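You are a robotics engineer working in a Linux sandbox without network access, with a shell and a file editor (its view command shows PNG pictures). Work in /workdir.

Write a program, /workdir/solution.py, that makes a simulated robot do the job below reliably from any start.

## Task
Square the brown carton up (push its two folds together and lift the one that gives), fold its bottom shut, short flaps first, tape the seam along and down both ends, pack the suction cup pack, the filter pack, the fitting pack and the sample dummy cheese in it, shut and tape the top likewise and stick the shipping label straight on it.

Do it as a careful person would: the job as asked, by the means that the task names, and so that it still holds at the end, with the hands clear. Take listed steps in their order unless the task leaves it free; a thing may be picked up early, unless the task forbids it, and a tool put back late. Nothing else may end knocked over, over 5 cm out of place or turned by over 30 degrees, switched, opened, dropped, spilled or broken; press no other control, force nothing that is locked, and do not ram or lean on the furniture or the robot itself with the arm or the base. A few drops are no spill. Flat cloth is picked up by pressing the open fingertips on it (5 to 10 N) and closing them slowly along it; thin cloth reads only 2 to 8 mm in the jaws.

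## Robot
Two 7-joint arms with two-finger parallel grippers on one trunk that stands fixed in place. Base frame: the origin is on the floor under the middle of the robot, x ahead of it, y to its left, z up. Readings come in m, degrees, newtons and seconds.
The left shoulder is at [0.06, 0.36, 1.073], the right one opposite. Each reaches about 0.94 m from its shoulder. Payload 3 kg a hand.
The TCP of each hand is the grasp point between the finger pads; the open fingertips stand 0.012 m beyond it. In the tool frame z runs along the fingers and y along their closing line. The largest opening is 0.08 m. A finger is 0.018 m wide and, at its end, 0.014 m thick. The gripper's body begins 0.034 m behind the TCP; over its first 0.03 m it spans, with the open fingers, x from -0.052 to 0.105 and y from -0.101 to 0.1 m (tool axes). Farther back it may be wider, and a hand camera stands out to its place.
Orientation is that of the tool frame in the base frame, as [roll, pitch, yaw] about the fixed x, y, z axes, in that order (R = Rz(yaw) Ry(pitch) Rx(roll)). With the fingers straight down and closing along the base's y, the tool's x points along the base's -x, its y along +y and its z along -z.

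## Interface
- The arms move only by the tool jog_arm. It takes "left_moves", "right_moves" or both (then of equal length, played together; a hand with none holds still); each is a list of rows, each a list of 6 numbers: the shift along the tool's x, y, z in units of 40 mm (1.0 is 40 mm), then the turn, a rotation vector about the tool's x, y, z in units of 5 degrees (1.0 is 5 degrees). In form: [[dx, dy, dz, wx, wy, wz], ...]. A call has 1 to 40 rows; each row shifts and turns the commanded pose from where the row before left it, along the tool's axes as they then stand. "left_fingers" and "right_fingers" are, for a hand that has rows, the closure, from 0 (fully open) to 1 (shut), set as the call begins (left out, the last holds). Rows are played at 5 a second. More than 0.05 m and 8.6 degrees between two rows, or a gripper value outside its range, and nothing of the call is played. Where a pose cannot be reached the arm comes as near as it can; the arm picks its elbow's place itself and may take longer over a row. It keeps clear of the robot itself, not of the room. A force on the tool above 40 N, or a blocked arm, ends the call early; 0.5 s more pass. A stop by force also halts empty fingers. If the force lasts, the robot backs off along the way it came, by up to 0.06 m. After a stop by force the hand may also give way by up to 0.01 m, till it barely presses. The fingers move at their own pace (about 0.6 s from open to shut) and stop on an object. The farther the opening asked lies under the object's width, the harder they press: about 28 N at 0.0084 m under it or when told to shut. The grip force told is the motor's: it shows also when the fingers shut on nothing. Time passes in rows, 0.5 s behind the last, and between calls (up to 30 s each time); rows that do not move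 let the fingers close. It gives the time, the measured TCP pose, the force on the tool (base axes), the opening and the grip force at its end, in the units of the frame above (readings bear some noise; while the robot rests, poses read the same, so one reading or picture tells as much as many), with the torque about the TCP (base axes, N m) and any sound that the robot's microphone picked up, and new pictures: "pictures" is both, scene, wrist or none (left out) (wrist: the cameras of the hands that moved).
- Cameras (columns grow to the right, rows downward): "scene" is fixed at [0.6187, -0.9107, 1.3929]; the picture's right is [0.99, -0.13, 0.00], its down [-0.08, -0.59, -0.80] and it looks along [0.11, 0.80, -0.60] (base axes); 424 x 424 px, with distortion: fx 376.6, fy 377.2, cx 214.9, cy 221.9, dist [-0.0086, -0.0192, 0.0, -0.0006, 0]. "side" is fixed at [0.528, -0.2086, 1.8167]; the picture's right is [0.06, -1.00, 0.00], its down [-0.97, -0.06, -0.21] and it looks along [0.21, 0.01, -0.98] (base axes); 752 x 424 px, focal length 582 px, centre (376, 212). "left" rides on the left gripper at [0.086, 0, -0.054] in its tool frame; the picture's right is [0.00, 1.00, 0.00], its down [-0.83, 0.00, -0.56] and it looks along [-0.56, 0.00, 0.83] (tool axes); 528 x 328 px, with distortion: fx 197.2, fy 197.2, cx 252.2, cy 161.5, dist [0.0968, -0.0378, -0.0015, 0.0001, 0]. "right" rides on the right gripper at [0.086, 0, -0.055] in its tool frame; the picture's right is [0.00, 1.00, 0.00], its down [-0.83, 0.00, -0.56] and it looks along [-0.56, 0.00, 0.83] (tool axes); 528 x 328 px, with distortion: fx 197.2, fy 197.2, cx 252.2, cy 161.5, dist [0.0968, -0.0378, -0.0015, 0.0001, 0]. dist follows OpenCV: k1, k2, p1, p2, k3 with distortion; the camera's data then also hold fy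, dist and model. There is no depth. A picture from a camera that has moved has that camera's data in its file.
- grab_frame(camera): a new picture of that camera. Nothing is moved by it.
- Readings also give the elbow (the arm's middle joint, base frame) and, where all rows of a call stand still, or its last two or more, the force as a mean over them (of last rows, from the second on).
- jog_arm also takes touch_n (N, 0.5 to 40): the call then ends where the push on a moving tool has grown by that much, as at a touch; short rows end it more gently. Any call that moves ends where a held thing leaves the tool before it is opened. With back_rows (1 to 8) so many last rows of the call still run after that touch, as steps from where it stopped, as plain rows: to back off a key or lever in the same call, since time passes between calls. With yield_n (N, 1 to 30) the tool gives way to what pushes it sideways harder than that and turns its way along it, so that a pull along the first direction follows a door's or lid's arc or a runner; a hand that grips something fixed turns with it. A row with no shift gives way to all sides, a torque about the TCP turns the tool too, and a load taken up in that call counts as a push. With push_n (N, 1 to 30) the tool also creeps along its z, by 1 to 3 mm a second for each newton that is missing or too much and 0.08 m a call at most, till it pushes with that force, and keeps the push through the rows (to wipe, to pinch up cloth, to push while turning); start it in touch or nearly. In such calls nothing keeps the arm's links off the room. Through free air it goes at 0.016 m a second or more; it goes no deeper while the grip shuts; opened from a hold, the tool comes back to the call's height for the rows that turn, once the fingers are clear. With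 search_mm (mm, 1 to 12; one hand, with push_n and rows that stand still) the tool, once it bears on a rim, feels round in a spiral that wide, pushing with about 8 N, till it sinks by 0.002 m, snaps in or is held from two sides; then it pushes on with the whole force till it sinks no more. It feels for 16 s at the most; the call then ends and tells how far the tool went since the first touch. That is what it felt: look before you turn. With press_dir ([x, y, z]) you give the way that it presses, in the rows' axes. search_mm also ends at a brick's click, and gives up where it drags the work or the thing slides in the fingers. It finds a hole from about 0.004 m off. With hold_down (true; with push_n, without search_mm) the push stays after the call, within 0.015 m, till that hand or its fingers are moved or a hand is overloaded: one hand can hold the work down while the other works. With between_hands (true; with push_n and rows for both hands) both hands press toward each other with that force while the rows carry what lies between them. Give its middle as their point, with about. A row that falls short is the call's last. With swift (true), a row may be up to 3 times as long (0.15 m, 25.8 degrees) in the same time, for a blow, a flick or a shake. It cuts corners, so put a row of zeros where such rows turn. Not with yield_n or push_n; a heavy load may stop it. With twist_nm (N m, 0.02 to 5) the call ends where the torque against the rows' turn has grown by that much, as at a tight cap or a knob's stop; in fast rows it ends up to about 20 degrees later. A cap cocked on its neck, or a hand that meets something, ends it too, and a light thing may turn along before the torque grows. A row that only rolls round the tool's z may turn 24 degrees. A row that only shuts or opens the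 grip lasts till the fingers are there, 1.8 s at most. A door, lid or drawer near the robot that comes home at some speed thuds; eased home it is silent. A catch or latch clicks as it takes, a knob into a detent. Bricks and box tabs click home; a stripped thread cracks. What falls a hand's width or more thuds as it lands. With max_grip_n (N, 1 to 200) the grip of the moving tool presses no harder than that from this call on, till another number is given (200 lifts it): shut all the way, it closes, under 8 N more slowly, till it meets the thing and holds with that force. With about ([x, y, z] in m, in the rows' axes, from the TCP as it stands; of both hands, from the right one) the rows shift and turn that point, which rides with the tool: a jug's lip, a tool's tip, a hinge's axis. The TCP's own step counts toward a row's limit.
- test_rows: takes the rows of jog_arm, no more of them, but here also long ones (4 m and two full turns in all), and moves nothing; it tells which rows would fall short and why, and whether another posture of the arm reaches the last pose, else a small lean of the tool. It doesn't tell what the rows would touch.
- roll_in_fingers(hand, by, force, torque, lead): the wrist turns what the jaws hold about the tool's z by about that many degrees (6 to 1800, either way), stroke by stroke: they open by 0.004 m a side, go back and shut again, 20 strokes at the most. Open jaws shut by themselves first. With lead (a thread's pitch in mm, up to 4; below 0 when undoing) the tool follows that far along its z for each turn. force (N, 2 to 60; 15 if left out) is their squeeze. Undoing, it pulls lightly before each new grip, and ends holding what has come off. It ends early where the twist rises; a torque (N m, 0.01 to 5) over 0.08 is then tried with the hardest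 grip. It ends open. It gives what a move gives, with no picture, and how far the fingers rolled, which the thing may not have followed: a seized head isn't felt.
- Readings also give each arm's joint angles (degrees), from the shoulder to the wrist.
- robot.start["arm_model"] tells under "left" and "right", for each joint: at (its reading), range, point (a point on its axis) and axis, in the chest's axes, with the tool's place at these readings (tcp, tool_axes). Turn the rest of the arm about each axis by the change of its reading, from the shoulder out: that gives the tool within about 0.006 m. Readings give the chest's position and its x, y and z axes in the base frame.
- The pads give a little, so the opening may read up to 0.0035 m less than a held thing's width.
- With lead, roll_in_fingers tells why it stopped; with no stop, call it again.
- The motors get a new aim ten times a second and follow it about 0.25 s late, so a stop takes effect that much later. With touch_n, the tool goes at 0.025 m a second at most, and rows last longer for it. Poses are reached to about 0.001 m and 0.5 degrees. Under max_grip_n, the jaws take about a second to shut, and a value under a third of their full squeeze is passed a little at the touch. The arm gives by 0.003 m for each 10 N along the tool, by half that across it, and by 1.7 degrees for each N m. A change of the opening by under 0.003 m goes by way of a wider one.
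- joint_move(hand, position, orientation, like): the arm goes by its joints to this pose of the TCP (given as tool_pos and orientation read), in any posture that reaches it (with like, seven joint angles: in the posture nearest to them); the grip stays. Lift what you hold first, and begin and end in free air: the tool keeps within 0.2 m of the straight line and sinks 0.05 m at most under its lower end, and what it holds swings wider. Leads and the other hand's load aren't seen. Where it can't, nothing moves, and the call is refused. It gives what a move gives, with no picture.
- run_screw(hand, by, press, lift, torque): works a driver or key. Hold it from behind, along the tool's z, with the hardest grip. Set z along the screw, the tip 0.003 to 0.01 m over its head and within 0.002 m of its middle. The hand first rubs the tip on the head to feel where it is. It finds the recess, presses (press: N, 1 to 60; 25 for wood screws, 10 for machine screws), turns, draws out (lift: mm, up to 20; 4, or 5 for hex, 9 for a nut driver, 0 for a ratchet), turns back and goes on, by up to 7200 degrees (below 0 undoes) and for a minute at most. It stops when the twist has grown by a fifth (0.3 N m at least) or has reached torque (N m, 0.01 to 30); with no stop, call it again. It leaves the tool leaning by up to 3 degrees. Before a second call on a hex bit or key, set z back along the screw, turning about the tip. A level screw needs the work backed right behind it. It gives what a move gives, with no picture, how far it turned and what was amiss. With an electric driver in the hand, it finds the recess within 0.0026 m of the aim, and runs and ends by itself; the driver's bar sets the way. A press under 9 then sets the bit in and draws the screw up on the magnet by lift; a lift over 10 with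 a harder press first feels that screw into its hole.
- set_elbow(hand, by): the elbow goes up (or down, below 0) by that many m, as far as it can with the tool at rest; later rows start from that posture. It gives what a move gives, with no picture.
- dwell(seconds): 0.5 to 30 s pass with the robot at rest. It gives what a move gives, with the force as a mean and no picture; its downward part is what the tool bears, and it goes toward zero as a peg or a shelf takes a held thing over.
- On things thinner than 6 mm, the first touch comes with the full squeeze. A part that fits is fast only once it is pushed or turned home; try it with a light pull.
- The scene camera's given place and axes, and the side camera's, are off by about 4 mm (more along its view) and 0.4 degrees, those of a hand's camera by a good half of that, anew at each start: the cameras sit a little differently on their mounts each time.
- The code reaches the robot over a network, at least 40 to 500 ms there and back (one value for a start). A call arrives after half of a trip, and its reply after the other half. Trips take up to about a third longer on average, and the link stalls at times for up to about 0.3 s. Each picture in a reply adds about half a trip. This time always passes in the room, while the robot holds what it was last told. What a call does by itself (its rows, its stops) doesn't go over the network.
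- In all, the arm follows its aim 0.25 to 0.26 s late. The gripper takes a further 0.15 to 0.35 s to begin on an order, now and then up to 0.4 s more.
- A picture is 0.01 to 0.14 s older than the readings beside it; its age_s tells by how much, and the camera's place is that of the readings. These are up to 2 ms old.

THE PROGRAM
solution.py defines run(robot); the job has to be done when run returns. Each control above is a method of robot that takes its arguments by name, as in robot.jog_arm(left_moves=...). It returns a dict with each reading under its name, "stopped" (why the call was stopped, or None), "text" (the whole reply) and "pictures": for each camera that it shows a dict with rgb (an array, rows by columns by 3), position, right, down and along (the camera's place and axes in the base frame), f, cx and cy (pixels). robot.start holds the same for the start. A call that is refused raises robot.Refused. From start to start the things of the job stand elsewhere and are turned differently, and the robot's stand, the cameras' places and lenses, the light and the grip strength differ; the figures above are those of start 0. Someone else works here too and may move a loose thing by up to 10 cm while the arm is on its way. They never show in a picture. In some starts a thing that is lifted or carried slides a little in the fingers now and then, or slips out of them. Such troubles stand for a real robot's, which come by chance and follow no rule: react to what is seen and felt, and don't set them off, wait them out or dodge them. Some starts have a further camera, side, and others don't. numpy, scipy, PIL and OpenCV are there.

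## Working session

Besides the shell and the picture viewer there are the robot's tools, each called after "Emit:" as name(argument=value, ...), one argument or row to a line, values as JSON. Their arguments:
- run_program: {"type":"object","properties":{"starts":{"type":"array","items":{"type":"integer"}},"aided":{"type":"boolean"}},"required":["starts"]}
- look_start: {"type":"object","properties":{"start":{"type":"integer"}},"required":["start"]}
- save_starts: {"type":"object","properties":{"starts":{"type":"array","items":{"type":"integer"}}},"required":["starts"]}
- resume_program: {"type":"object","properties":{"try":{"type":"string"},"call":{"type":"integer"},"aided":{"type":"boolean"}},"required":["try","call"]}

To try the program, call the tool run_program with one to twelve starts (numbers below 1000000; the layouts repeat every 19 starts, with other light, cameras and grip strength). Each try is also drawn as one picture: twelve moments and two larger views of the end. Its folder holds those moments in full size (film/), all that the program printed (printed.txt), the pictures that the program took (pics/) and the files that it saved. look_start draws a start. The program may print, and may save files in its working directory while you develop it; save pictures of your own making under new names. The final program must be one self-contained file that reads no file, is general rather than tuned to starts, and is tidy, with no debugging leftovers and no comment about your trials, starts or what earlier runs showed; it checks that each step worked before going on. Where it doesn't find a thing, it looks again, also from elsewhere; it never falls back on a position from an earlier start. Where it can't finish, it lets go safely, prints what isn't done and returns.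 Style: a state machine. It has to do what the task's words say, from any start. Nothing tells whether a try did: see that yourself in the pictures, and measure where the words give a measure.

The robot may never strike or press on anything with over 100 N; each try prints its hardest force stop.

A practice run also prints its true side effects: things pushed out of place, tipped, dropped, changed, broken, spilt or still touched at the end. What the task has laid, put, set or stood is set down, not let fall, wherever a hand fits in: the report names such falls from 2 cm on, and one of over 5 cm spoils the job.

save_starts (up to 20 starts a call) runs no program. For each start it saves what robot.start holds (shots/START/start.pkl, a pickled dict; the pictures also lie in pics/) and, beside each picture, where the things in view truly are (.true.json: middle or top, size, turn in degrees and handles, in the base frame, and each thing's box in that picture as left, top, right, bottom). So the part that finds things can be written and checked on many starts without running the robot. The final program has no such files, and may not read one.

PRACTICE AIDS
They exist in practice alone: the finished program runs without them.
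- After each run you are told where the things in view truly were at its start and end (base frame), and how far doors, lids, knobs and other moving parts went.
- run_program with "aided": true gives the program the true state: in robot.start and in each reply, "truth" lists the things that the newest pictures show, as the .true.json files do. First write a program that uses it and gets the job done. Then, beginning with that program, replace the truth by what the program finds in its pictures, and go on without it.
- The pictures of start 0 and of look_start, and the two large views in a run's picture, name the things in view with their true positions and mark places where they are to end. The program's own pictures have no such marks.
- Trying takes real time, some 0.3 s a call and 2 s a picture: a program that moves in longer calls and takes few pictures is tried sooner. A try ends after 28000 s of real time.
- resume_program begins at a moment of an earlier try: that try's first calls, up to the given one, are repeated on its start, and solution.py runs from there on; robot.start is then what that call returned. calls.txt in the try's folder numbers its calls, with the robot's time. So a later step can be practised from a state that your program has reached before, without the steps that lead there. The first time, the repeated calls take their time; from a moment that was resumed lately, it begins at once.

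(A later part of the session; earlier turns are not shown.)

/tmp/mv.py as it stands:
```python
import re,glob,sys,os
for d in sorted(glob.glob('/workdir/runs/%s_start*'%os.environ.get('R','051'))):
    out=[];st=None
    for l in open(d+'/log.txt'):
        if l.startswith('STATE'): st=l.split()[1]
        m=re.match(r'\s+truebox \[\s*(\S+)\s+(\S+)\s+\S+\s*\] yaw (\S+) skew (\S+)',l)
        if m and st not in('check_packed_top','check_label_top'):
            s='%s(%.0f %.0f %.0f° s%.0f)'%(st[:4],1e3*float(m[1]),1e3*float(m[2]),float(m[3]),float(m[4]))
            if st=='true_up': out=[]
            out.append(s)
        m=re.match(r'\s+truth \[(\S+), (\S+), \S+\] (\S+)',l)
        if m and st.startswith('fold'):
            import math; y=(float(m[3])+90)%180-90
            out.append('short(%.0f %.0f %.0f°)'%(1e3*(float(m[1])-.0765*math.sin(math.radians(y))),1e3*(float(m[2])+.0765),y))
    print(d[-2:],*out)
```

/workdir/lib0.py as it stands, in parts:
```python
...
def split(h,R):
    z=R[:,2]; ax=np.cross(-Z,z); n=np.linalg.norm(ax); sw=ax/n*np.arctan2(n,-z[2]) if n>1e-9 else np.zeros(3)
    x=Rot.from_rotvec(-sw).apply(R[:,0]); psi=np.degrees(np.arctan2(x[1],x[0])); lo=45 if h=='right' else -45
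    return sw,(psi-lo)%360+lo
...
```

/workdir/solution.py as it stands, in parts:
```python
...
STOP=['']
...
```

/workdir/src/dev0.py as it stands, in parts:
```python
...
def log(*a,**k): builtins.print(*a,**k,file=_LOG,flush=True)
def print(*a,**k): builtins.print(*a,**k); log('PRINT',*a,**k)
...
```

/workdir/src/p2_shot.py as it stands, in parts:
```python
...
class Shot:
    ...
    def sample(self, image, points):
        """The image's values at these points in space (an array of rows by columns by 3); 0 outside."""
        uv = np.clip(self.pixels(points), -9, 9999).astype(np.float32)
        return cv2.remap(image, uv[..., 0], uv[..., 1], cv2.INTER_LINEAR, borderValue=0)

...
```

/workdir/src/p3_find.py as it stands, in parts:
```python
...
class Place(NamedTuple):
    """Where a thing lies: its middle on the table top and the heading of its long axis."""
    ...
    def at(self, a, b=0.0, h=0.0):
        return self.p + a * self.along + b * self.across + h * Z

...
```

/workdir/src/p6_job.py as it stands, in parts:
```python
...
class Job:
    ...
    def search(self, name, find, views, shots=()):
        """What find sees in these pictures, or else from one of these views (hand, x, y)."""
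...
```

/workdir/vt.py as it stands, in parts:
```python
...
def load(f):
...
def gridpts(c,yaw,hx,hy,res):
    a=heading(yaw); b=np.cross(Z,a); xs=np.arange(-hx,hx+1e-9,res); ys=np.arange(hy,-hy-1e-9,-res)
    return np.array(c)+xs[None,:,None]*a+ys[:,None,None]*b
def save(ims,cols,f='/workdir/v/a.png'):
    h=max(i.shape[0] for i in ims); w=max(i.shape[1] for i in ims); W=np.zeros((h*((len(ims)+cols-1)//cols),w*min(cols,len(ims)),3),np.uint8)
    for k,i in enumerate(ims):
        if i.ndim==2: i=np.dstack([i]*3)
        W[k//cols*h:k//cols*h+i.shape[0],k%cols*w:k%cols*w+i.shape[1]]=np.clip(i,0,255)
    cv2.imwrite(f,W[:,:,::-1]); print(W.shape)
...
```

```bash
cd /workdir; cat > /tmp/b.py <<'E'
exec(open('/workdir/vt.py').read())
import re
ims=[]
for s in (49,44,39,45,46,50,51,48):
    L=open(f'runs/051_start{s}/log.txt').read()
    for n,c in re.findall(r"# (\d+) look (\w+) \['g', '_inspect'\]",L):
        S=load(f'runs/051_start{s}/shot_{int(n):03d}_{c}.pkl')
        b=Place(*S.extra['box'])
        # rectify the end wall
        end=-1 if c=='left' else 1
        us=np.arange(-0.1,0.1001,0.0006); vs=np.arange(0.02,-0.11,-0.0006)
        g=b.at(end*0.108)+us[None,:,None]*b.across+vs[:,None,None]*Z
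        im=S.sample(S.colour,g).copy()
        cv2.putText(im,f'{s} {c}',(3,14),0,0.5,(255,255,255),1)
        ims.append(im)
save(ims,4)
E
rm -f v/a.png; python3 - < /tmp/b.py
```

```text
(868, 1336, 3)
```

View /workdir/v/a.png

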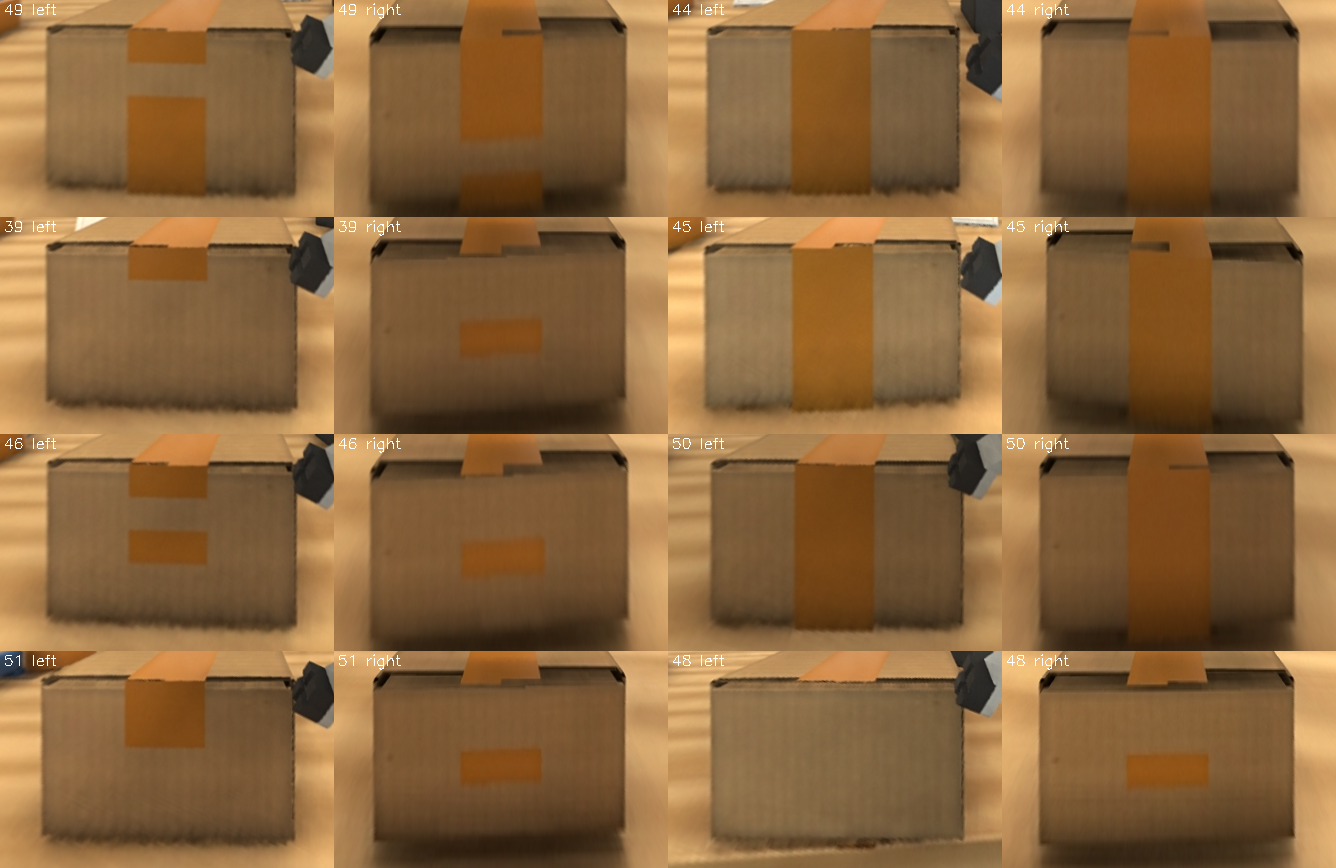

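```bash
cd /workdir; for s in 44 39 48; do echo == $s; awk '/STATE aim_gun/,/STATE return_gun/' runs/051_start$s/log.txt | sed -E 's/ q\[[^]]*\]//g; s/ w0\.[0-9]+//g' | grep -v "look\|STATE\|roller " | cut -c1-150; done
```

```text
== 44
# 117 aim_gun:1555 t=344 R[0.800 -0.249 1.152] F[-0 -0 -4]
# 119 aim_gun:1561 t=347 R[0.800 -0.252 1.153] F[-0 -0 -5]
# 121 aim_gun:1561 t=349 R[0.801 -0.253 1.153] F[-1 1 -4]
# 123 aim_gun:1565 t=352 R[0.801 -0.250 1.073] F[-1 1 -4]
# 124 roller_touch:1546 t=354 R[0.782 -0.249 1.073] F[2 0 -4] STOP touch
# 125 tape_far_half:1585 t=359 R[0.761 -0.248 1.141] F[1 1 -4] >>heard: rip, rip
# 126 roller_touch:1546 t=361 R[0.761 -0.247 1.141] F[0 0 -3] >>heard: rip STOP touch
# 127 roll:1574 t=362 R[0.768 -0.247 1.141] F[0 1 -1]
# 128 roll:1574 t=364 R[0.747 -0.245 1.140] F[2 0 5] >>heard: rip
# 129 roll:1574 t=367 R[0.722 -0.242 1.140] F[1 -0 3] >>heard: rip
# 130 roll:1574 t=369 R[0.700 -0.242 1.140] F[1 1 7] >>heard: rip
# 131 shift_hold:1596 t=374 L[0.677 -0.173 0.929] F[-2 3 6]
# 132 shift_hold:1598 t=377 L[0.677 -0.173 0.929] F[-3 2 12]
# 133 roll:1574 t=379 R[0.653 -0.238 1.138] F[1 0 6] >>heard: rip
# 134 roll:1574 t=382 R[0.591 -0.233 1.129] F[-0 1 1] >>heard: rip
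# 135 roll:1574 t=386 R[0.529 -0.226 1.115] F[0 0 1] >>heard: rip
# 136 roll:1574 t=388 R[0.475 -0.222 1.100] F[-0 1 -1] >>heard: rip
# 137 roll:1574 t=391 R[0.437 -0.219 1.085] F[-0 0 -0] >>heard: rip
# 138 roll:1574 t=393 R[0.416 -0.216 1.071] F[-3 -0 3]
# 139 cut_tape:1609 t=397 R[0.393 -0.215 1.047] F[-0 0 -4]
# 140 roller_touch:1546 t=399 R[0.402 -0.215 1.047] F[0 0 -4] >>heard: rip STOP touch
# 141 cut_tape:1613 t=402 R[0.403 -0.216 1.002] F[-3 -0 -4] >>heard: rip
# 142 cut_tape:1617 t=404 R[0.423 -0.218 1.019] F[-4 1 -3]
# 143 cut_tape:1617 t=406 R[0.441 -0.220 1.034] F[-4 0 -3]
# 144 cut_tape:1617 t=407 R[0.449 -0.222 1.040] F[-2 0 -4] >>heard: snap
# 145 cut_tape:1618 t=409 R[0.410 -0.216 1.034] F[-0 0 -4]
# 146 cut_tape:1625 t=412 L[0.690 -0.025 1.040] F[-1 -0 0] R[0.469 -0.222 1.177] F[-1 0 -3]
# 280 aim_gun:1555 t=805 R[0.796 -0.249 1.081] F[-0 -1 -4]
# 282 aim_gun:1561 t=808 R[0.798 -0.248 1.080] F[0 -0 -4]
# 284 aim_gun:1561 t=810 R[0.797 -0.249 1.079] F[1 0 -4]
# 286 aim_gun:1565 t=812 R[0.798 -0.247 0.998] F[-1 -1 -5]
# 287 roller_touch:1546 t=815 R[0.780 -0.245 0.999] F[1 0 -4] >>heard: rip STOP touch
# 288 tape_far_half:1585 t=820 R[0.759 -0.246 1.067] F[1 0 -5] >>heard: snap, rip, rip, rip
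# 289 roller_touch:1546 t=821 R[0.759 -0.245 1.067] F[-0 -0 -4] STOP touch
# 290 roll:1574 t=823 R[0.766 -0.245 1.065] F[1 -0 0]
# 291 roll:1574 t=825 R[0.744 -0.243 1.066] F[1 1 5] >>heard: rip
# 292 roll:1574 t=827 R[0.719 -0.241 1.066] F[1 0 4] >>heard: rip
# 293 roll:1574 t=830 R[0.698 -0.240 1.066] F[1 -0 4] >>heard: rip
# 294 shift_hold:1596 t=835 L[0.677 -0.169 0.855] F[-1 8 11]
# 295 shift_hold:1598 t=837 L[0.677 -0.169 0.855] F[1 6 11]
# 296 roll:1574 t=840 R[0.653 -0.237 1.064] F[1 0 -1] >>heard: rip
# 297 roll:1574 t=843 R[0.588 -0.232 1.055] F[0 0 5] >>heard: rip, rip
# 298 roll:1574 t=846 R[0.524 -0.229 1.040] F[-1 0 3] >>heard: rip
# 299 roll:1574 t=849 R[0.475 -0.226 1.025] F[-1 0 2] >>heard: rip
# 300 roll:1574 t=852 R[0.435 -0.222 1.008] F[-0 -0 2] >>heard: rip
# 301 roll:1574 t=854 R[0.413 -0.222 0.998] F[-1 1 -3]
# 302 cut_tape:1609 t=857 R[0.388 -0.223 0.972] F[0 0 -3]
# 303 roller_touch:1546 t=859 R[0.401 -0.221 0.973] F[-1 -0 -4] >>heard: rip STOP touch
# 304 cut_tape:1613 t=862 R[0.402 -0.223 0.928] F[-3 0 -2] >>heard: rip, snap, rip
# 305 cut_tape:1617 t=864 R[0.423 -0.224 0.946] F[-3 0 -4]
# 306 cut_tape:1617 t=866 R[0.441 -0.225 0.959] F[-4 -1 -5]
# 307 cut_tape:1617 t=868 R[0.450 -0.226 0.965] F[-6 1 -2] >>heard: snap
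# 308 cut_tape:1618 t=870 R[0.412 -0.224 0.961] F[1 -0 -4]
# 309 cut_tape:1625 t=872 L[0.683 -0.023 0.965] F[0 -0 -1] R[0.470 -0.226 1.103] F[-0 0 -5]
== 39
# 110 aim_gun:1555 t=292 R[0.816 -0.196 1.155] F[0 2 -4]
# 112 aim_gun:1561 t=293 R[0.816 -0.196 1.155] F[1 0 -4]
# 114 aim_gun:1565 t=295 R[0.817 -0.197 1.075] F[-0 -0 -4]
# 115 roller_touch:1546 t=298 R[0.799 -0.198 1.074] F[1 -0 -4] STOP touch
# 116 tape_far_half:1585 t=303 R[0.778 -0.199 1.142] F[0 0 -4]
# 117 roller_touch:1546 t=304 R[0.778 -0.198 1.139] F[0 -0 -3] >>heard: rip STOP touch
# 118 roll:1574 t=305 R[0.785 -0.201 1.138] F[0 0 1]
# 119 roll:1574 t=307 R[0.764 -0.200 1.138] F[0 1 4] >>heard: rip
# 120 roll:1574 t=309 R[0.739 -0.201 1.138] F[1 0 3] >>heard: rip
# 121 roll:1574 t=311 R[0.716 -0.202 1.138] F[1 0 4] >>heard: rip
# 122 shift_hold:1596 t=316 L[0.688 -0.134 0.929] F[-2 2 5]
# 123 shift_hold:1598 t=318 L[0.688 -0.135 0.929] F[-1 2 12]
# 124 roll:1574 t=320 R[0.670 -0.202 1.135] F[0 -0 3] >>heard: rip
# 125 roll:1574 t=323 R[0.608 -0.205 1.127] F[-1 -0 2] >>heard: rip
# 126 roll:1574 t=326 R[0.544 -0.207 1.112] F[1 -0 0] >>heard: rip, rip
# 127 roll:1574 t=328 R[0.494 -0.209 1.098] F[0 0 2] >>heard: rip, rip
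# 128 roll:1574 t=331 R[0.455 -0.210 1.080] F[0 0 -1] >>heard: rip
# 129 roll:1574 t=333 R[0.432 -0.210 1.072] F[-3 -1 3]
# 130 cut_tape:1609 t=336 R[0.408 -0.210 1.047] F[-0 0 -5]
# 131 roller_touch:1546 t=337 R[0.421 -0.210 1.047] F[-0 1 -4] STOP touch
# 132 cut_tape:1613 t=340 R[0.423 -0.211 1.001] F[-2 -1 -4]
# 133 cut_tape:1617 t=342 R[0.442 -0.210 1.020] F[-1 -0 -5]
# 134 cut_tape:1617 t=344 R[0.461 -0.210 1.032] F[-2 0 -4] >>heard: snap
# 135 cut_tape:1618 t=345 R[0.429 -0.210 1.033] F[-1 0 -4]
# 136 cut_tape:1625 t=348 L[0.684 0.014 1.041] F[0 1 -1] R[0.487 -0.209 1.175] F[-0 -1 -4]
# 283 aim_gun:1555 t=724 R[0.817 -0.194 1.079] F[-0 -0 -3]
# 285 aim_gun:1561 t=725 R[0.817 -0.194 1.080] F[-0 0 -5]
# 287 aim_gun:1565 t=728 R[0.817 -0.195 0.999] F[0 0 -4]
# 288 roller_touch:1546 t=730 R[0.800 -0.195 0.999] F[2 -1 -5] STOP touch
# 289 tape_far_half:1585 t=735 R[0.780 -0.196 1.068] F[-1 -0 -4] >>heard: rip
# 290 roller_touch:1546 t=736 R[0.779 -0.196 1.065] F[0 1 -4] >>heard: snap, rip STOP touch
# 291 roll:1574 t=737 R[0.786 -0.195 1.065] F[-1 -0 -1]
# 292 roll:1574 t=739 R[0.766 -0.196 1.065] F[1 1 3] >>heard: rip
# 293 roll:1574 t=741 R[0.740 -0.198 1.065] F[1 -1 4] >>heard: rip
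# 294 roll:1574 t=743 R[0.719 -0.199 1.065] F[1 1 4] >>heard: rip
# 295 shift_hold:1596 t=748 L[0.695 -0.127 0.855] F[-1 7 8]
# 296 shift_hold:1598 t=750 L[0.695 -0.127 0.855] F[-1 6 12]
# 297 roll:1574 t=752 R[0.673 -0.201 1.062] F[0 0 2] >>heard: rip
# 298 roll:1574 t=755 R[0.609 -0.202 1.054] F[-1 0 4] >>heard: rip
# 299 roll:1574 t=758 R[0.548 -0.204 1.039] F[0 1 2] >>heard: rip
# 300 roll:1574 t=761 R[0.495 -0.203 1.022] F[0 0 2] >>heard: rip
# 301 roll:1574 t=763 R[0.454 -0.205 1.006] F[-0 -0 3] >>heard: rip
# 302 roll:1574 t=765 R[0.431 -0.204 0.996] F[-4 -1 1]
# 303 cut_tape:1609 t=768 R[0.408 -0.204 0.973] F[0 0 -4]
# 304 roller_touch:1546 t=770 R[0.424 -0.204 0.972] F[0 0 -4] STOP touch
# 305 cut_tape:1613 t=773 R[0.425 -0.206 0.930] F[-1 0 -4]
# 306 cut_tape:1617 t=775 R[0.444 -0.204 0.948] F[-2 0 -4]
# 307 cut_tape:1617 t=776 R[0.462 -0.203 0.960] F[0 1 -4]
# 308 cut_tape:1617 t=778 R[0.471 -0.204 0.967] F[-0 -0 -3]
# 309 cut_tape:1618 t=779 R[0.432 -0.205 0.962] F[0 0 -4]
# 310 cut_tape:1620 t=782 R[0.425 -0.206 1.013] F[1 -1 -4]
PRINT cut_tape: the tape was not heard to snap
# 311 cut_tape:1609 t=784 R[0.409 -0.207 0.975] F[-0 0 -5]
# 312 roller_touch:1546 t=786 R[0.425 -0.204 0.975] F[0 1 -4] STOP touch
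# 313 cut_tape:1613 t=789 R[0.427 -0.205 0.929] F[-3 0 -3] >>heard: rip
# 314 cut_tape:1617 t=791 R[0.446 -0.205 0.945] F[-3 0 -4]
# 315 cut_tape:1617 t=793 R[0.464 -0.203 0.960] F[-1 0 -4] >>heard: snap
# 316 cut_tape:1618 t=794 R[0.433 -0.204 0.960] F[-1 0 -4]
# 317 cut_tape:1625 t=797 L[0.690 0.018 0.969] F[-0 -0 0] R[0.489 -0.203 1.103] F[-0 0 -4]
== 48
# 102 aim_gun:1555 t=295 R[0.813 -0.213 1.152] F[-1 -0 -4]
# 104 aim_gun:1565 t=297 R[0.813 -0.212 1.072] F[0 0 -4]
# 105 roller_touch:1546 t=300 R[0.795 -0.213 1.072] F[1 1 -4] STOP touch
# 106 tape_far_half:1585 t=305 R[0.775 -0.215 1.141] F[-0 0 -4]
# 107 roller_touch:1546 t=306 R[0.775 -0.214 1.139] F[-0 1 -3] >>heard: rip STOP touch
# 108 roll:1574 t=308 R[0.780 -0.215 1.139] F[0 -0 -2]
# 109 roll:1574 t=310 R[0.761 -0.216 1.138] F[1 -0 3] >>heard: rip
# 110 roll:1574 t=312 R[0.736 -0.218 1.138] F[1 0 4] >>heard: rip
# 111 roll:1574 t=314 R[0.714 -0.220 1.139] F[1 0 2] >>heard: rip
# 112 shift_hold:1596 t=319 L[0.683 -0.153 0.929] F[-1 3 10]
# 113 shift_hold:1598 t=321 L[0.683 -0.153 0.929] F[-1 1 13]
# 114 roll:1574 t=324 R[0.669 -0.223 1.135] F[0 1 5] >>heard: rip
# 115 roll:1574 t=327 R[0.607 -0.226 1.128] F[0 0 2] >>heard: rip
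# 116 roll:1574 t=330 R[0.542 -0.229 1.112] F[-0 1 2] >>heard: rip
# 117 roll:1574 t=333 R[0.491 -0.229 1.097] F[-0 -1 2] >>heard: rip
# 118 roll:1574 t=335 R[0.451 -0.230 1.078] F[-1 1 3] >>heard: rip
# 119 roll:1574 t=337 R[0.429 -0.233 1.071] F[-2 0 1]
# 120 cut_tape:1609 t=340 R[0.407 -0.234 1.044] F[0 -0 -4]
# 121 roller_touch:1546 t=342 R[0.417 -0.233 1.045] F[0 0 -5] STOP touch
# 122 cut_tape:1613 t=345 R[0.420 -0.234 1.002] F[-1 -1 -4]
# 123 cut_tape:1617 t=347 R[0.438 -0.233 1.021] F[0 0 -4]
# 124 cut_tape:1617 t=349 R[0.456 -0.232 1.032] F[-1 1 -4]
# 125 cut_tape:1617 t=351 R[0.465 -0.232 1.039] F[-0 -0 -4]
# 126 cut_tape:1618 t=352 R[0.426 -0.232 1.035] F[-1 0 -4]
# 127 cut_tape:1620 t=355 R[0.421 -0.233 1.087] F[0 0 -4]
PRINT cut_tape: the tape was not heard to snap
# 128 cut_tape:1609 t=358 R[0.406 -0.233 1.049] F[-0 -1 -4]
# 129 roller_touch:1546 t=360 R[0.420 -0.234 1.048] F[-1 -0 -4] STOP touch
# 130 cut_tape:1613 t=363 R[0.423 -0.232 1.002] F[-1 0 -4]
# 131 cut_tape:1617 t=365 R[0.442 -0.231 1.019] F[-1 0 -4]
# 132 cut_tape:1617 t=367 R[0.460 -0.230 1.033] F[-2 -2 -4] >>heard: snap
# 133 cut_tape:1618 t=369 R[0.428 -0.231 1.033] F[0 0 -4]
# 134 cut_tape:1625 t=371 L[0.676 -0.004 1.042] F[1 1 0] R[0.485 -0.230 1.176] F[-1 -0 -4]
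# 280 aim_gun:1555 t=770 R[0.811 -0.215 1.081] F[-0 -0 -4]
# 282 aim_gun:1561 t=772 R[0.811 -0.215 1.080] F[0 1 -5]
# 284 aim_gun:1565 t=775 R[0.813 -0.217 1.000] F[0 0 -4]
# 285 roller_touch:1546 t=777 R[0.793 -0.217 0.999] F[2 -0 -4] STOP touch
# 286 tape_far_half:1585 t=782 R[0.772 -0.222 1.068] F[0 -0 -4] >>heard: rip
# 287 roller_touch:1546 t=784 R[0.771 -0.222 1.064] F[0 1 -4] >>heard: snap, rip STOP touch
# 288 roll:1574 t=785 R[0.779 -0.221 1.064] F[1 1 1]
# 289 roll:1574 t=787 R[0.759 -0.221 1.064] F[0 0 4] >>heard: rip
# 290 roll:1574 t=790 R[0.734 -0.222 1.064] F[-0 0 2] >>heard: rip
# 291 roll:1574 t=791 R[0.713 -0.224 1.064] F[1 -0 4] >>heard: rip
# 292 shift_hold:1596 t=796 L[0.683 -0.157 0.855] F[2 4 9]
# 293 shift_hold:1598 t=799 L[0.683 -0.157 0.854] F[-1 5 13] >>heard: rip
# 294 roll:1574 t=801 R[0.667 -0.227 1.061] F[0 0 3] >>heard: rip
# 295 roll:1574 t=804 R[0.606 -0.230 1.054] F[-0 0 -0] >>heard: rip
# 296 roll:1574 t=808 R[0.539 -0.235 1.037] F[-1 -1 3] >>heard: rip, rip
# 297 roll:1574 t=810 R[0.491 -0.238 1.021] F[1 -0 0] >>heard: rip
# 298 roll:1574 t=813 R[0.449 -0.239 1.006] F[-0 -1 -0] >>heard: rip
# 299 roll:1574 t=815 R[0.427 -0.240 0.996] F[-4 0 3]
# 300 cut_tape:1609 t=818 R[0.403 -0.241 0.971] F[-1 0 -4]
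# 301 roller_touch:1546 t=820 R[0.418 -0.242 0.971] F[0 0 -4] STOP touch
# 302 cut_tape:1613 t=823 R[0.420 -0.240 0.928] F[-1 0 -4]
# 303 cut_tape:1617 t=825 R[0.439 -0.240 0.945] F[-1 0 -4]
# 304 cut_tape:1617 t=827 R[0.457 -0.238 0.958] F[-0 -0 -4]
# 305 cut_tape:1617 t=828 R[0.466 -0.238 0.964] F[-5 1 -3]
# 306 cut_tape:1618 t=830 R[0.426 -0.239 0.959] F[-0 -1 -4]
# 307 cut_tape:1620 t=833 R[0.419 -0.239 1.010] F[0 1 -4]
PRINT cut_tape: the tape was not heard to snap
# 308 cut_tape:1609 t=836 R[0.405 -0.242 0.974] F[1 1 -3]
# 309 roller_touch:1546 t=838 R[0.421 -0.240 0.972] F[-1 1 -4] STOP touch
# 310 cut_tape:1613 t=841 R[0.421 -0.241 0.928] F[-0 -0 -4]
# 311 cut_tape:1617 t=843 R[0.440 -0.240 0.945] F[-0 1 -4]
# 312 cut_tape:1617 t=845 R[0.459 -0.238 0.958] F[-2 -0 -4] >>heard: snap
# 313 cut_tape:1618 t=846 R[0.427 -0.240 0.959] F[1 0 -4]
# 314 cut_tape:1625 t=849 L[0.672 -0.011 0.968] F[-1 -1 1] R[0.482 -0.238 1.102] F[-0 -0 -3]
```

```bash
cd /workdir; cat > /tmp/snd.py <<'E'
import re,glob,os
R=os.environ.get('R','051')
for f in sorted(glob.glob(f'/workdir/runs/{R}_start*/log.txt')):
    out=[];on=False
    for l in open(f):
        if l.startswith('STATE aim_gun'): on=True; out.append('\n   ')
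        if l.startswith('STATE return_gun'): on=False
        if 'tape cover' in l: out.append('cover %.2f'%float(l.split()[-1]))
        if not on: continue
        if l.startswith('STATE') and 'aim' not in l: out.append('|'+l.split()[1][:6]); continue
        m=re.match(r'# \d+ (\w+):\d+ t=\d+.*R\[[^]]*\] F\[(\S+) (\S+) (\S+)\]',l)
        if m and m[1]!='aim_gun':
            h=re.search(r'heard: ([^>]*?)( STOP|$)',l)
            s=''.join({'rip':'r','snap':'S'}.get(x.strip(),'?') for x in h[1].split(',')) if h else '.'
            out.append(('T' if 'STOP' in l else '')+s+'(%d)'%(int(m[4])+4 if m[1]=='roll' else int(m[2])))
    print(f.split('/')[-2],' '.join(out))
E
python3 - < /tmp/snd.py; python3 - <<'E'
import pickle,glob
p=pickle.load(open('/workdir/runs/051_start49/shot_347_right.pkl','rb'))
print(list(p['truth']))
E
```

```text
051_start39 
    T.(1) |tape_f .(0) Tr(0) .(5) r(8) r(7) r(8) |shift_ |tape_n r(7) r(6) rr(4) rr(6) r(3) .(7) |cut_ta .(0) T.(0) .(-2) .(-1) S(-2) .(-1) .(0) cover 1.00 
    T.(2) |tape_f r(-1) TSr(0) .(3) r(7) r(8) r(8) |shift_ |tape_n r(6) r(8) r(6) r(6) r(7) .(5) |cut_ta .(0) T.(0) .(-1) .(-2) .(0) .(0) .(0) .(1) |cut_ta .(0) T.(0) r(-3) .(-3) S(-1) .(-1) .(0) cover 1.00
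051_start41 
    T.(2) |tape_f rr(0) Tr(1) .(6) r(6) r(6) r(6) |shift_ |tape_n r(8) r(7) r(6) r(5) r(4) .(6) |cut_ta .(0) Tr(0) r(-2) .(-3) S(-3) .(1) .(0) cover 1.00
051_start43 
    T.(2) |tape_f rr(-1) Tr(0) .(8) r(6) r(8) r(7) |shift_ |tape_n r(6) r(4) rr(5) r(6) r(5) .(7) |cut_ta .(-1) Tr(0) rr(-2) .(-3) .(-4) S(-4) .(0) .(0) cover 0.72
051_start44 
    T.(2) |tape_f rr(1) Tr(0) .(3) r(9) r(7) r(11) |shift_ |tape_n r(10) r(5) r(5) r(3) r(4) .(7) |cut_ta .(0) Tr(0) r(-3) .(-4) .(-4) S(-2) .(0) .(-1) cover 1.00 
    Tr(1) |tape_f Srrr(1) T.(0) .(4) r(9) r(8) r(8) |shift_ |tape_n r(3) rr(9) r(7) r(6) r(6) .(1) |cut_ta .(0) Tr(-1) rSr(-3) .(-3) .(-4) S(-6) .(1) .(0) cover 1.00
051_start45 
    T.(2) |tape_f rr(0) Tr(0) .(5) r(9) r(7) r(8) |shift_ |tape_n r(7) r(6) rr(6) r(6) r(6) .(6) |cut_ta .(0) Tr(-1) r(-6) .(-4) S(-3) .(0) .(2) cover 1.00 
    Tr(2) |tape_f Srr(0) Tr(0) .(7) .(7) r(8) r(5) |shift_ |tape_n r(6) r(6) rr(6) r(6) r(5) .(7) |cut_ta .(-1) Tr(-1) rSr(-2) .(-2) .(-2) S(-4) .(0) .(0) cover 1.00
051_start46 
    T.(1) |tape_f r(0) TSr(0) .(2) r(6) r(6) r(12) |shift_ |tape_n r(9) r(6) r(6) r(6) r(3) .(6) |cut_ta .(-1) T.(-1) .(-2) .(-1) .(-3) S(-4) .(-1) .(0) cover 1.00 
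    T.(2) |tape_f rSr(0) TSr(0) .(5) r(9) r(7) r(4) |shift_ |tape_n r(10) r(7) r(5) rr(6) r(6) .(6) |cut_ta .(0) Tr(-1) .(-1) .(-2) .(-1) S(0) .(0) .(0) cover 1.00
051_start47 
    T.(1) |tape_f rr(0) Tr(0) .(4) r(9) r(6) r(6) |shift_ |tape_n r(8) r(3) r(6) r(5) r(6) .(7) |cut_ta .(0) Tr(0) r(-4) .(-2) S(-2) .(0) .(1) cover 1.00 
    Tr(1) |tape_f SrSrSrr(0) Tr(0) .(1) r(8) r(9) r(6) |shift_ |tape_n r(4) r(8) rr(6) r(8) r(6) .(2) |cut_ta .(0) T.(0) .(0) .(1) .(-2) .(0) .(0) .(0) |cut_ta .(0) .(0) |cut_ta .(0) .(-1) |cut_ta .(0) .(0) |cut_ta .(1) .(0) .(0) S(0) T.(-1) .(1) .(-1) .(0) .(0)
051_start48 
    T.(1) |tape_f .(0) Tr(0) .(2) r(7) r(8) r(6) |shift_ |tape_n r(9) r(6) r(6) r(6) r(7) .(5) |cut_ta .(0) T.(0) .(-1) .(0) .(-1) .(0) .(-1) .(0) |cut_ta .(0) T.(-1) .(-1) .(-1) S(-2) .(0) .(-1) cover 1.00 
    T.(2) |tape_f r(0) TSr(0) .(5) r(8) r(6) r(8) |shift_ |tape_n r(7) r(4) rr(7) r(4) r(4) .(7) |cut_ta .(-1) T.(0) .(-1) .(-1) .(0) .(-5) .(0) .(0) |cut_ta .(1) T.(-1) .(0) .(0) S(-2) .(1) .(0) cover 1.00
051_start49 
    T.(1) |tape_f rr(0) Tr(0) .(5) r(8) r(9) r(9) |shift_ |tape_n r(8) r(7) r(5) r(6) r(6) .(6) |cut_ta .(0) T.(0) r(-2) .(-2) .(-3) S(-3) .(0) .(0) cover 1.00 
    Tr(2) |tape_f Srr(0) Tr(0) .(5) r(7) r(6) r(8) |shift_ |tape_n r(8) r(4) r(6) r(6) r(6) .(6) |cut_ta .(1) Tr(-1) Sr(-3) .(-2) .(-3) S(-3) .(1) .(0) cover 1.00
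051_start50 
    Tr(2) |tape_f r(1) Tr(0) .(2) r(7) r(8) r(8) |shift_ |tape_n r(5) r(8) r(5) r(5) r(7) .(7) |cut_ta .(0) Tr(0) r(-5) .(-4) S(-2) .(0) .(-1) cover 1.00 
    Tr(1) |tape_f SrSrr(0) Tr(0) .(6) r(9) r(8) r(8) |shift_ |tape_n r(6) r(3) r(7) rr(6) r(6) .(6) |cut_ta .(0) Tr(0) rSr(-3) .(-1) .(-2) S(-2) .(0) .(1) cover 1.00
051_start51 
    T.(2) |tape_f .(0) Tr(0) .(5) r(9) r(8) r(7) |shift_ |tape_n r(7) r(7) r(7) r(6) r(6) .(4) |cut_ta .(-1) T.(-1) .(0) .(0) .(0) S(1) .(0) .(0) cover 1.00 
    T.(2) |tape_f r(-1) TSr(0) .(6) r(6) r(7) r(7) |shift_ |tape_n r(5) r(7) r(5) rr(5) r(7) .(7) |cut_ta .(0) Tr(0) .(-3) .(-1) S(-2) .(1) .(0) cover 1.00
051_start57 
    T.(2) |tape_f .(-1) Tr(0) .(6) r(7) r(4) r(8) |shift_ |tape_n rr(8) r(6) rr(4) r(7) r(6) .(7) |cut_ta .(0) T.(0) .(-1) .(-2) .(0) S(-3) .(0) .(0) cover 1.00
['brown carton', 'suction cup pack', 'brown carton inside', 'filter pack', 'fitting pack', 'sample dummy cheese', 'shipping label', 'brown carton front top flap', 'brown carton back top flap', 'brown carton left top flap', 'brown carton right top flap', 'brown carton back wall', 'brown carton left wall', 'brown carton right wall', 'brown carton front bottom flap', 'brown carton back bottom flap']
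```

```bash
cd /workdir; cat > /tmp/b.py <<'E'
exec(open('/workdir/vt.py').read())
import re
ims=[]
for s in (43,41,47,39,48,46):
    L=open(f'runs/051_start{s}/log.txt').read()
    for n,c in re.findall(r"# (\d+) look (\w+) \[[^\n]*\n(?:    [^\n]*\n){0,3}?    tape cover",L):
        S=load(f'runs/051_start{s}/shot_{int(n):03d}_{c}.pkl')
        b=Place(*S.extra['box'])
        im=S.sample(S.colour,gridpts(b.p,b.yaw,0.13,0.09,0.0008)).copy()
        cv2.putText(im,f'{s} {n}',(3,14),0,0.5,(255,255,255),1)
        ims.append(im)
save(ims,4)
E
rm -f v/a.png; python3 - < /tmp/b.py; R=051 python3 - < /tmp/mv.py | cut -c1-330; grep -A3 "lay_straight:.*t=" runs/051_start49/log.txt | sed -E 's/ q\[[^]]*\]//g' | head -20
```

```text
(452, 1304, 3)
39 true(692 -210 0° s2) short(693 -215 2°) hold(694 -202 1° s-1) chec(694 -202 2° s-1) chec(694 -202 2° s-1) see_(695 -198 1° s1) short(697 -200 1°) hold(696 -198 1° s2) chec(697 -204 1° s1)
41 true(692 -210 0° s1) short(692 -208 1°) hold(696 -192 -6° s2) chec(697 -192 -6° s2) see_(688 -192 -6° s-2)
43 true(691 -210 0° s-0) short(692 -205 1°) hold(694 -190 -5° s0) chec(694 -193 -5° s0) see_(692 -192 -4° s-0) see_(692 -192 -4° s-0)
44 true(678 -250 0° s1) short(678 -250 2°) hold(677 -240 -5° s1) chec(678 -244 -4° s1) see_(676 -244 -4° s-1) short(674 -240 -4°) hold(676 -238 -4° s-1) chec(678 -242 -4° s-1) chec(678 -242 -4° s-1)
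45 true(692 -210 0° s1) short(695 -208 1°) hold(702 -190 -5° s2) chec(702 -193 -5° s2) see_(702 -194 -4° s-2) short(698 -194 -3°) hold(702 -194 -2° s-2) chec(703 -198 -2° s-2)
46 true(693 -211 0° s1) short(692 -208 2°) hold(692 -206 1° s-2) chec(693 -208 2° s-2) chec(693 -208 2° s-2) see_(694 -210 1° s2) short(694 -211 0°) hold(690 -208 -1° s2) chec(690 -210 -1° s2)
47 true(686 -190 0° s1) short(685 -188 1°) hold(686 -167 -5° s0) chec(686 -170 -5° s0) see_(682 -168 -6° s-0) short(684 -169 -7°) hold(686 -168 -6° s-0)
48 true(686 -221 0° s0) short(687 -221 2°) hold(690 -219 2° s-1) chec(691 -222 3° s-1) see_(688 -222 2° s1) short(689 -225 3°) hold(689 -226 3° s1) chec(689 -228 3° s1) take(684 -48 4° s1)
49 true(693 -210 0° s-0) short(692 -214 2°) hold(695 -206 1° s-2) chec(696 -207 2° s-2) see_(694 -206 1° s2) short(693 -208 -1°) hold(692 -208 0° s2) chec(692 -210 1° s2)
50 true(692 -225 0° s0) short(694 -225 2°) hold(695 -222 2° s-1) chec(696 -224 3° s-1) see_(694 -226 3° s1) short(694 -226 3°) hold(694 -226 3° s1) chec(694 -229 3° s1)
51 true(690 -210 0° s-1) short(692 -209 1°) hold(694 -216 0° s-1) chec(694 -219 0° s-1) see_(696 -220 0° s1) short(697 -223 -1°) hold(698 -224 -1° s1) chec(698 -226 0° s1)
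57 true(691 -210 0° s1) short(696 -207 0°) hold(696 -190 -6° s0) chec(696 -194 -5° s0) see_(695 -194 -5° s-0)
# 65 lay_straight:1316 t=140 R[0.712 -0.303 0.765] F[-0 -0 0] w0.0794 STOP touch
# 66 lay_straight:1318 t=142 R[0.713 -0.303 0.765] F[-1 0 9] w0.0793
# 67 lay_straight:1322 t=146 R[0.659 -0.281 0.764] F[4 -1 10] w0.0794
# 68 lay_straight:1323 t=147 R[0.656 -0.280 0.808] F[1 -0 0] w0.0795
STATE lay_straight call 68 t=147 00:56:38
# 69 travel:1100 t=149 R[0.659 -0.279 0.981] F[-1 0 -0] w0.0795
# 70 look right ['lay_straight', 'look_from']
```

View /workdir/v/a.png

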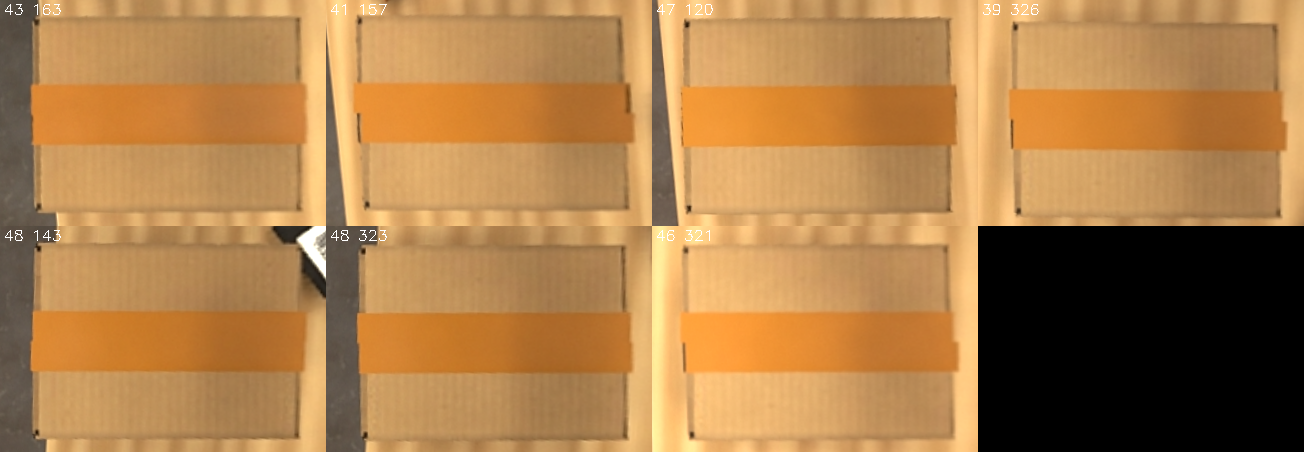

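```bash
cd /workdir; awk '/STATE hold_flaps_top/,/STATE cut_tape_top/' runs/051_start47/log.txt | sed -E 's/ w0\.[0-9]+//g' | grep "hold\|shift\|PRINT" | cut -c1-260; echo; awk '/STATE take_label/,0' runs/051_start48/log.txt | cut -c1-300 | grep -v "truebox"
```

```text
STATE hold_flaps_top call 270 t=742 01:16:20
# 271 hold_flaps:1503 t=746 L[0.596 -0.157 0.938] F[0 0 -0] q[105 84 -85 93 81 55 6]
# 272 hold_flaps:1504 t=747 L[0.596 -0.158 0.860] F[-0 -0 4] q[102 83 -74 91 79 45 7]
# 273 hold_flaps:1505 t=751 L[0.596 -0.158 0.854] F[-2 0 15] q[102 83 -74 91 80 44 7]
# 274 hold_flaps:1510 t=754 R[0.723 -0.169 0.990] F[-1 -0 1] q[3 35 22 81 -26 75 -52]
# 275 look right ['g', 'hold_flaps']
STATE shift_hold_top call 295 t=804 01:19:00
# 296 shift_hold:1596 t=809 L[0.689 -0.098 0.855] F[-0 -1 1] q[66 69 -57 74 94 73 -104] STOP stopped in row 21 (left hand): the force on the tool passed its limit at 40 N (the readings are from after the stop); the commanded pose is now the me
PRINT shift_hold: stopped in row 21 (left hand): the force on the tool passed its limit at 40 N (the readings are from after the stop); the commanded pose is now the measured one

STATE take_label_top call 329 t=896 01:22:24
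# 330 travel:1100 t=898 L[0.661 0.331 1.078] F[0 0 -0] w0.0799 q[-23 21 30 89 -9 87 9]
# 331 travel:1100 t=903 R[0.696 -0.336 0.801] F[0 1 1] w0.0798 q[-30 48 26 98 31 53 -126]
# 332 push_aside:1765 t=908 R[0.693 -0.141 0.798] F[-0 -1 -0] w0.0797 q[-17 51 32 100 34 38 -117]
# 333 push_aside:1766 t=909 R[0.695 -0.163 0.799] F[-1 1 1] w0.0798 q[-18 50 32 100 34 40 -118]
# 334 travel:1100 t=914 R[0.693 -0.050 1.020] F[0 -0 0] w0.0798 q[20 43 7 61 2 90 26]
# 335 look right ['see_box', 'look_from']
    box [ 0.684  -0.0472  0.8379] yaw 3.8 skew 0.4 score 0.53 taped 0.018
STATE take_label_top call 335 t=914 01:22:50
# 336 travel:1100 t=916 R[0.752 -0.130 0.957] F[-0 0 -0] w0.0798 q[14 53 5 52 0 89 18]
# 337 look right ['take_label', 'look_from']
    find shipping label at 0.921 -0.097 yaw 40 score 0.69 err 1.0 0.0 mm 0.0 deg
# 338 travel:1100 t=923 R[0.852 -0.156 0.828] F[0 -0 -0] w0.0397 q[-20 71 42 83 -18 -3 -127]
# 339 reach_in:1124 t=925 R[0.879 -0.132 0.822] F[1 -0 0] w0.0397 q[-14 76 42 71 -18 1 -127]
# 340 take_label:1757 t=927 R[0.881 -0.133 0.831] F[-4 -2 10] w0.0033 q[-14 76 43 72 -18 0 -128]
# 341 take_label:1758 t=930 R[0.850 -0.156 0.894] F[-0 -0 0] w0.0001 q[-22 63 44 88 -18 -2 -123]
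STATE stick_label_top call 341 t=930 01:23:12
# 342 travel:1100 t=933 R[0.635 -0.081 0.905] F[-1 -1 0] w0.0001 q[71 35 -38 130 26 -16 -76]
# 343 stick_label:1781 t=935 R[0.633 -0.081 0.874] F[0 0 0] w0.0001 q[66 38 -34 129 24 -20 -74]
# 344 look right ['g', 'stick_label']
# 345 travel:1100 t=941 L[0.702 -0.035 0.958] F[0 1 0] w0.0799 q[17 72 49 27 -36 101 -138] >>left hand out of reach, approached as far as the arm can: row 25 (row 25: the arm is stretched; short by 0.013 m and 0.0 degrees)
PRINT stick_label: a pose was out of reach
# 346 open_and_rise:1083 t=943 R[0.633 -0.081 0.874] F[-1 -0 -0] w0.0203 q[66 38 -34 129 24 -20 -74]
# 347 open_and_rise:1085 t=945 R[0.603 -0.082 0.917] F[-0 -0 -0] w0.0203 q[78 31 -43 136 28 -17 -77]
# 348 travel:1100 t=949 R[0.664 -0.601 1.081] F[-1 0 -1] w0.0203 q[22 46 -66 74 31 97 -40]
# 349 stand_by:1120 t=952 R[0.663 -0.600 1.081] F[-0 -0 0] w0.0203 q[-12 29 -11 75 -0 91 -22]
# 350 open_and_rise:1083 t=954 L[0.701 -0.035 0.959] F[-0 -1 0] w0.0799 q[18 72 46 26 -33 101 -139]
# 351 open_and_rise:1085 t=955 L[0.683 -0.019 1.006] F[0 0 0] w0.0799 q[7 59 50 50 -30 96 -134]
# 352 travel:1100 t=961 L[0.662 0.179 1.084] F[-1 0 0] w0.0799 q[-4 26 24 82 -5 89 21]
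PRINT Not done: stick the label on
END t=961 calls 352
```

```bash
cd /workdir; for s in 46 50 57; do echo == $s; grep -B5 -A12 "left the tool" runs/051_start$s/log.txt | sed -E 's/ q\[[^]]*\]//g' | cut -c1-200 | grep -v "^--" | head -44; done
```

```text
== 46
# 184 look right ['pack', 'hover']
    find filter pack at 0.696 0.058 yaw 137 score 0.79 err -1.0 1.0 mm -0.3 deg
# 185 travel_down:1264 t=495 R[0.692 0.062 0.810] F[1 0 -1] w0.0637
# 186 reach_in:1124 t=497 R[0.692 0.061 0.784] F[0 0 -1] w0.0637
# 187 pick:1258 t=499 R[0.692 0.061 0.784] F[-0 1 -0] w0.0416
# 188 pick:1260 t=500 R[0.691 0.065 0.839] F[0 1 -1] w0.0001 STOP stopped in row 4 (right hand): the held thing left the tool; the commanded pose is now the measured one
PRINT pack: stopped in row 4 (right hand): the held thing left the tool; the commanded pose is now the measured one
# 189 open_and_rise:1083 t=502 R[0.691 0.065 0.839] F[-1 -1 1] w0.0201
# 190 open_and_rise:1085 t=504 R[0.690 0.065 0.892] F[0 0 -0] w0.0201
# 191 travel:1100 t=508 R[0.664 -0.597 1.084] F[1 -0 -0] w0.0201
# 192 open_and_rise:1083 t=510 L[0.661 0.443 1.086] F[-0 -0 -0] w0.0798
STATE pack_top call 192 t=510 01:11:09
# 193 travel:1100 t=515 R[0.691 0.060 0.871] F[0 -0 -0] w0.0799
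# 194 look right ['pack', 'hover']
    find filter pack at 0.691 0.061 yaw 135 score 0.80 err -1.0 1.0 mm 0.0 deg
# 195 travel_down:1264 t=517 R[0.688 0.064 0.813] F[1 0 0] w0.0640
# 196 reach_in:1124 t=519 R[0.687 0.066 0.781] F[0 -0 0] w0.0640
# 197 pick:1258 t=521 R[0.687 0.066 0.781] F[1 1 1] w0.0414
# 198 pick:1260 t=522 R[0.687 0.066 0.841] F[-0 -0 -0] w0.0414
# 234 look right ['pack', 'hover']
    find sample dummy cheese at 0.585 0.038 yaw 0 score 0.79 err -1.0 -0.0 mm 19.0 deg
# 235 travel_down:1264 t=613 R[0.587 0.037 0.799] F[0 0 -0] w0.0719
# 236 reach_in:1124 t=615 R[0.587 0.038 0.767] F[0 -0 -0] w0.0719
# 237 pick:1258 t=618 R[0.587 0.038 0.767] F[0 0 1] w0.0463
# 238 pick:1260 t=620 R[0.585 0.038 0.828] F[-0 0 -1] w0.0000 STOP stopped in row 5 (right hand): the held thing left the tool; the commanded pose is now the measured one
PRINT pack: stopped in row 5 (right hand): the held thing left the tool; the commanded pose is now the measured one
# 239 open_and_rise:1083 t=622 R[0.585 0.038 0.828] F[0 -1 0] w0.0199
# 240 open_and_rise:1085 t=623 R[0.585 0.038 0.885] F[0 0 -0] w0.0199
# 241 travel:1100 t=628 R[0.662 -0.601 1.079] F[-0 -1 -0] w0.0199
# 242 open_and_rise:1083 t=629 L[0.668 0.489 1.080] F[1 1 0] w0.0798
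STATE pack_top call 242 t=629 01:13:53
# 243 travel:1100 t=634 R[0.585 0.037 0.855] F[0 0 0] w0.0798
# 244 look right ['pack', 'hover']
    find sample dummy cheese at 0.575 0.039 yaw 0 score 0.80 err 0.0 -1.0 mm 22.0 deg
# 245 travel_down:1264 t=636 R[0.575 0.041 0.802] F[-0 -0 -0] w0.0718
# 246 reach_in:1124 t=638 R[0.576 0.040 0.769] F[0 0 0] w0.0718
# 247 pick:1258 t=640 R[0.576 0.039 0.769] F[1 0 -0] w0.0463
# 248 pick:1260 t=642 R[0.574 0.039 0.828] F[0 1 -1] w0.0463
== 50
    find sample dummy cheese at 0.732 0.037 yaw 0 score 0.78 err 0.0 -0.0 mm -17.0 deg
# 219 travel_down:1264 t=561 R[0.732 0.038 0.801] F[0 0 0] w0.0718
# 220 reach_in:1124 t=563 R[0.732 0.037 0.768] F[1 0 0] w0.0718
# 221 pick:1258 t=565 R[0.732 0.038 0.768] F[1 1 0] w0.0460
# 222 pick:1260 t=567 R[0.731 0.037 0.828] F[0 -0 -1] w0.0460
# 223 travel:1100 t=569 R[0.733 -0.041 0.981] F[1 -2 -1] w0.0003 >>heard: thud STOP stopped in row 8 (right hand): the held thing left the tool; the commanded pose is now the measured one
PRINT pack: stopped in row 8 (right hand): the held thing left the tool; the commanded pose is now the measured one
# 224 open_and_rise:1083 t=571 R[0.732 -0.037 0.981] F[0 0 0] w0.0199
# 225 travel:1100 t=574 R[0.662 -0.599 1.083] F[-0 0 1] w0.0199
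# 226 open_and_rise:1083 t=576 L[0.664 0.584 1.083] F[0 1 0] w0.0800
STATE pack_top call 226 t=576 01:13:02
# 227 travel:1100 t=581 R[0.728 0.036 0.855] F[-0 -1 -1] w0.0799
# 228 look right ['pack', 'hover']
    find sample dummy cheese at 0.738 0.052 yaw 0 score 0.78 err -1.0 1.0 mm -21.0 deg
STATE pack_top call 228 t=581 01:13:08
# 229 travel:1100 t=585 R[0.738 0.051 0.858] F[0 0 -1] w0.0799
# 230 look right ['pack', 'hover']
    find sample dummy cheese at 0.738 0.051 yaw 0 score 0.77 err -1.0 0.0 mm -21.0 deg
# 231 travel_down:1264 t=587 R[0.737 0.053 0.802] F[-0 -1 1] w0.0718
== 57
    find filter pack at 0.695 0.072 yaw 163 score 0.80 err 0.0 -1.0 mm -0.7 deg
# 186 travel_down:1264 t=498 R[0.690 0.074 0.812] F[0 0 1] w0.0639
# 187 reach_in:1124 t=500 R[0.689 0.073 0.780] F[1 1 0] w0.0639
# 188 pick:1258 t=502 R[0.689 0.073 0.780] F[-0 -0 1] w0.0412
# 189 pick:1260 t=503 R[0.689 0.074 0.842] F[0 0 -0] w0.0412
# 190 travel:1100 t=506 R[0.680 -0.006 0.979] F[-1 0 0] w0.0000 >>heard: thud STOP stopped in row 12 (right hand): the held thing left the tool; the commanded pose is now the measured one
PRINT pack: stopped in row 12 (right hand): the held thing left the tool; the commanded pose is now the measured one
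# 191 open_and_rise:1083 t=508 R[0.679 -0.005 0.979] F[-0 -0 -0] w0.0201
# 192 open_and_rise:1085 t=510 R[0.680 -0.007 1.035] F[-0 0 -0] w0.0201
# 193 travel:1100 t=513 R[0.660 -0.600 1.081] F[0 0 0] w0.0201
# 194 open_and_rise:1083 t=515 L[0.663 0.483 1.081] F[0 0 -0] w0.0678
STATE pack_top call 194 t=515 01:10:59
# 195 travel:1100 t=520 R[0.690 0.073 0.868] F[-0 1 -0] w0.0798
# 196 look right ['pack', 'hover']
    find filter pack at 0.690 0.037 yaw 12 score 0.82 err 0.0 -0.0 mm -0.3 deg
STATE pack_top call 196 t=520 01:11:07
# 197 travel:1100 t=526 R[0.663 -0.599 1.081] F[0 0 1] w0.0798
# 198 travel:1100 t=530 L[0.690 0.038 0.863] F[-0 0 2] w0.0801
# 199 look left ['shift_item', 'hover']
```

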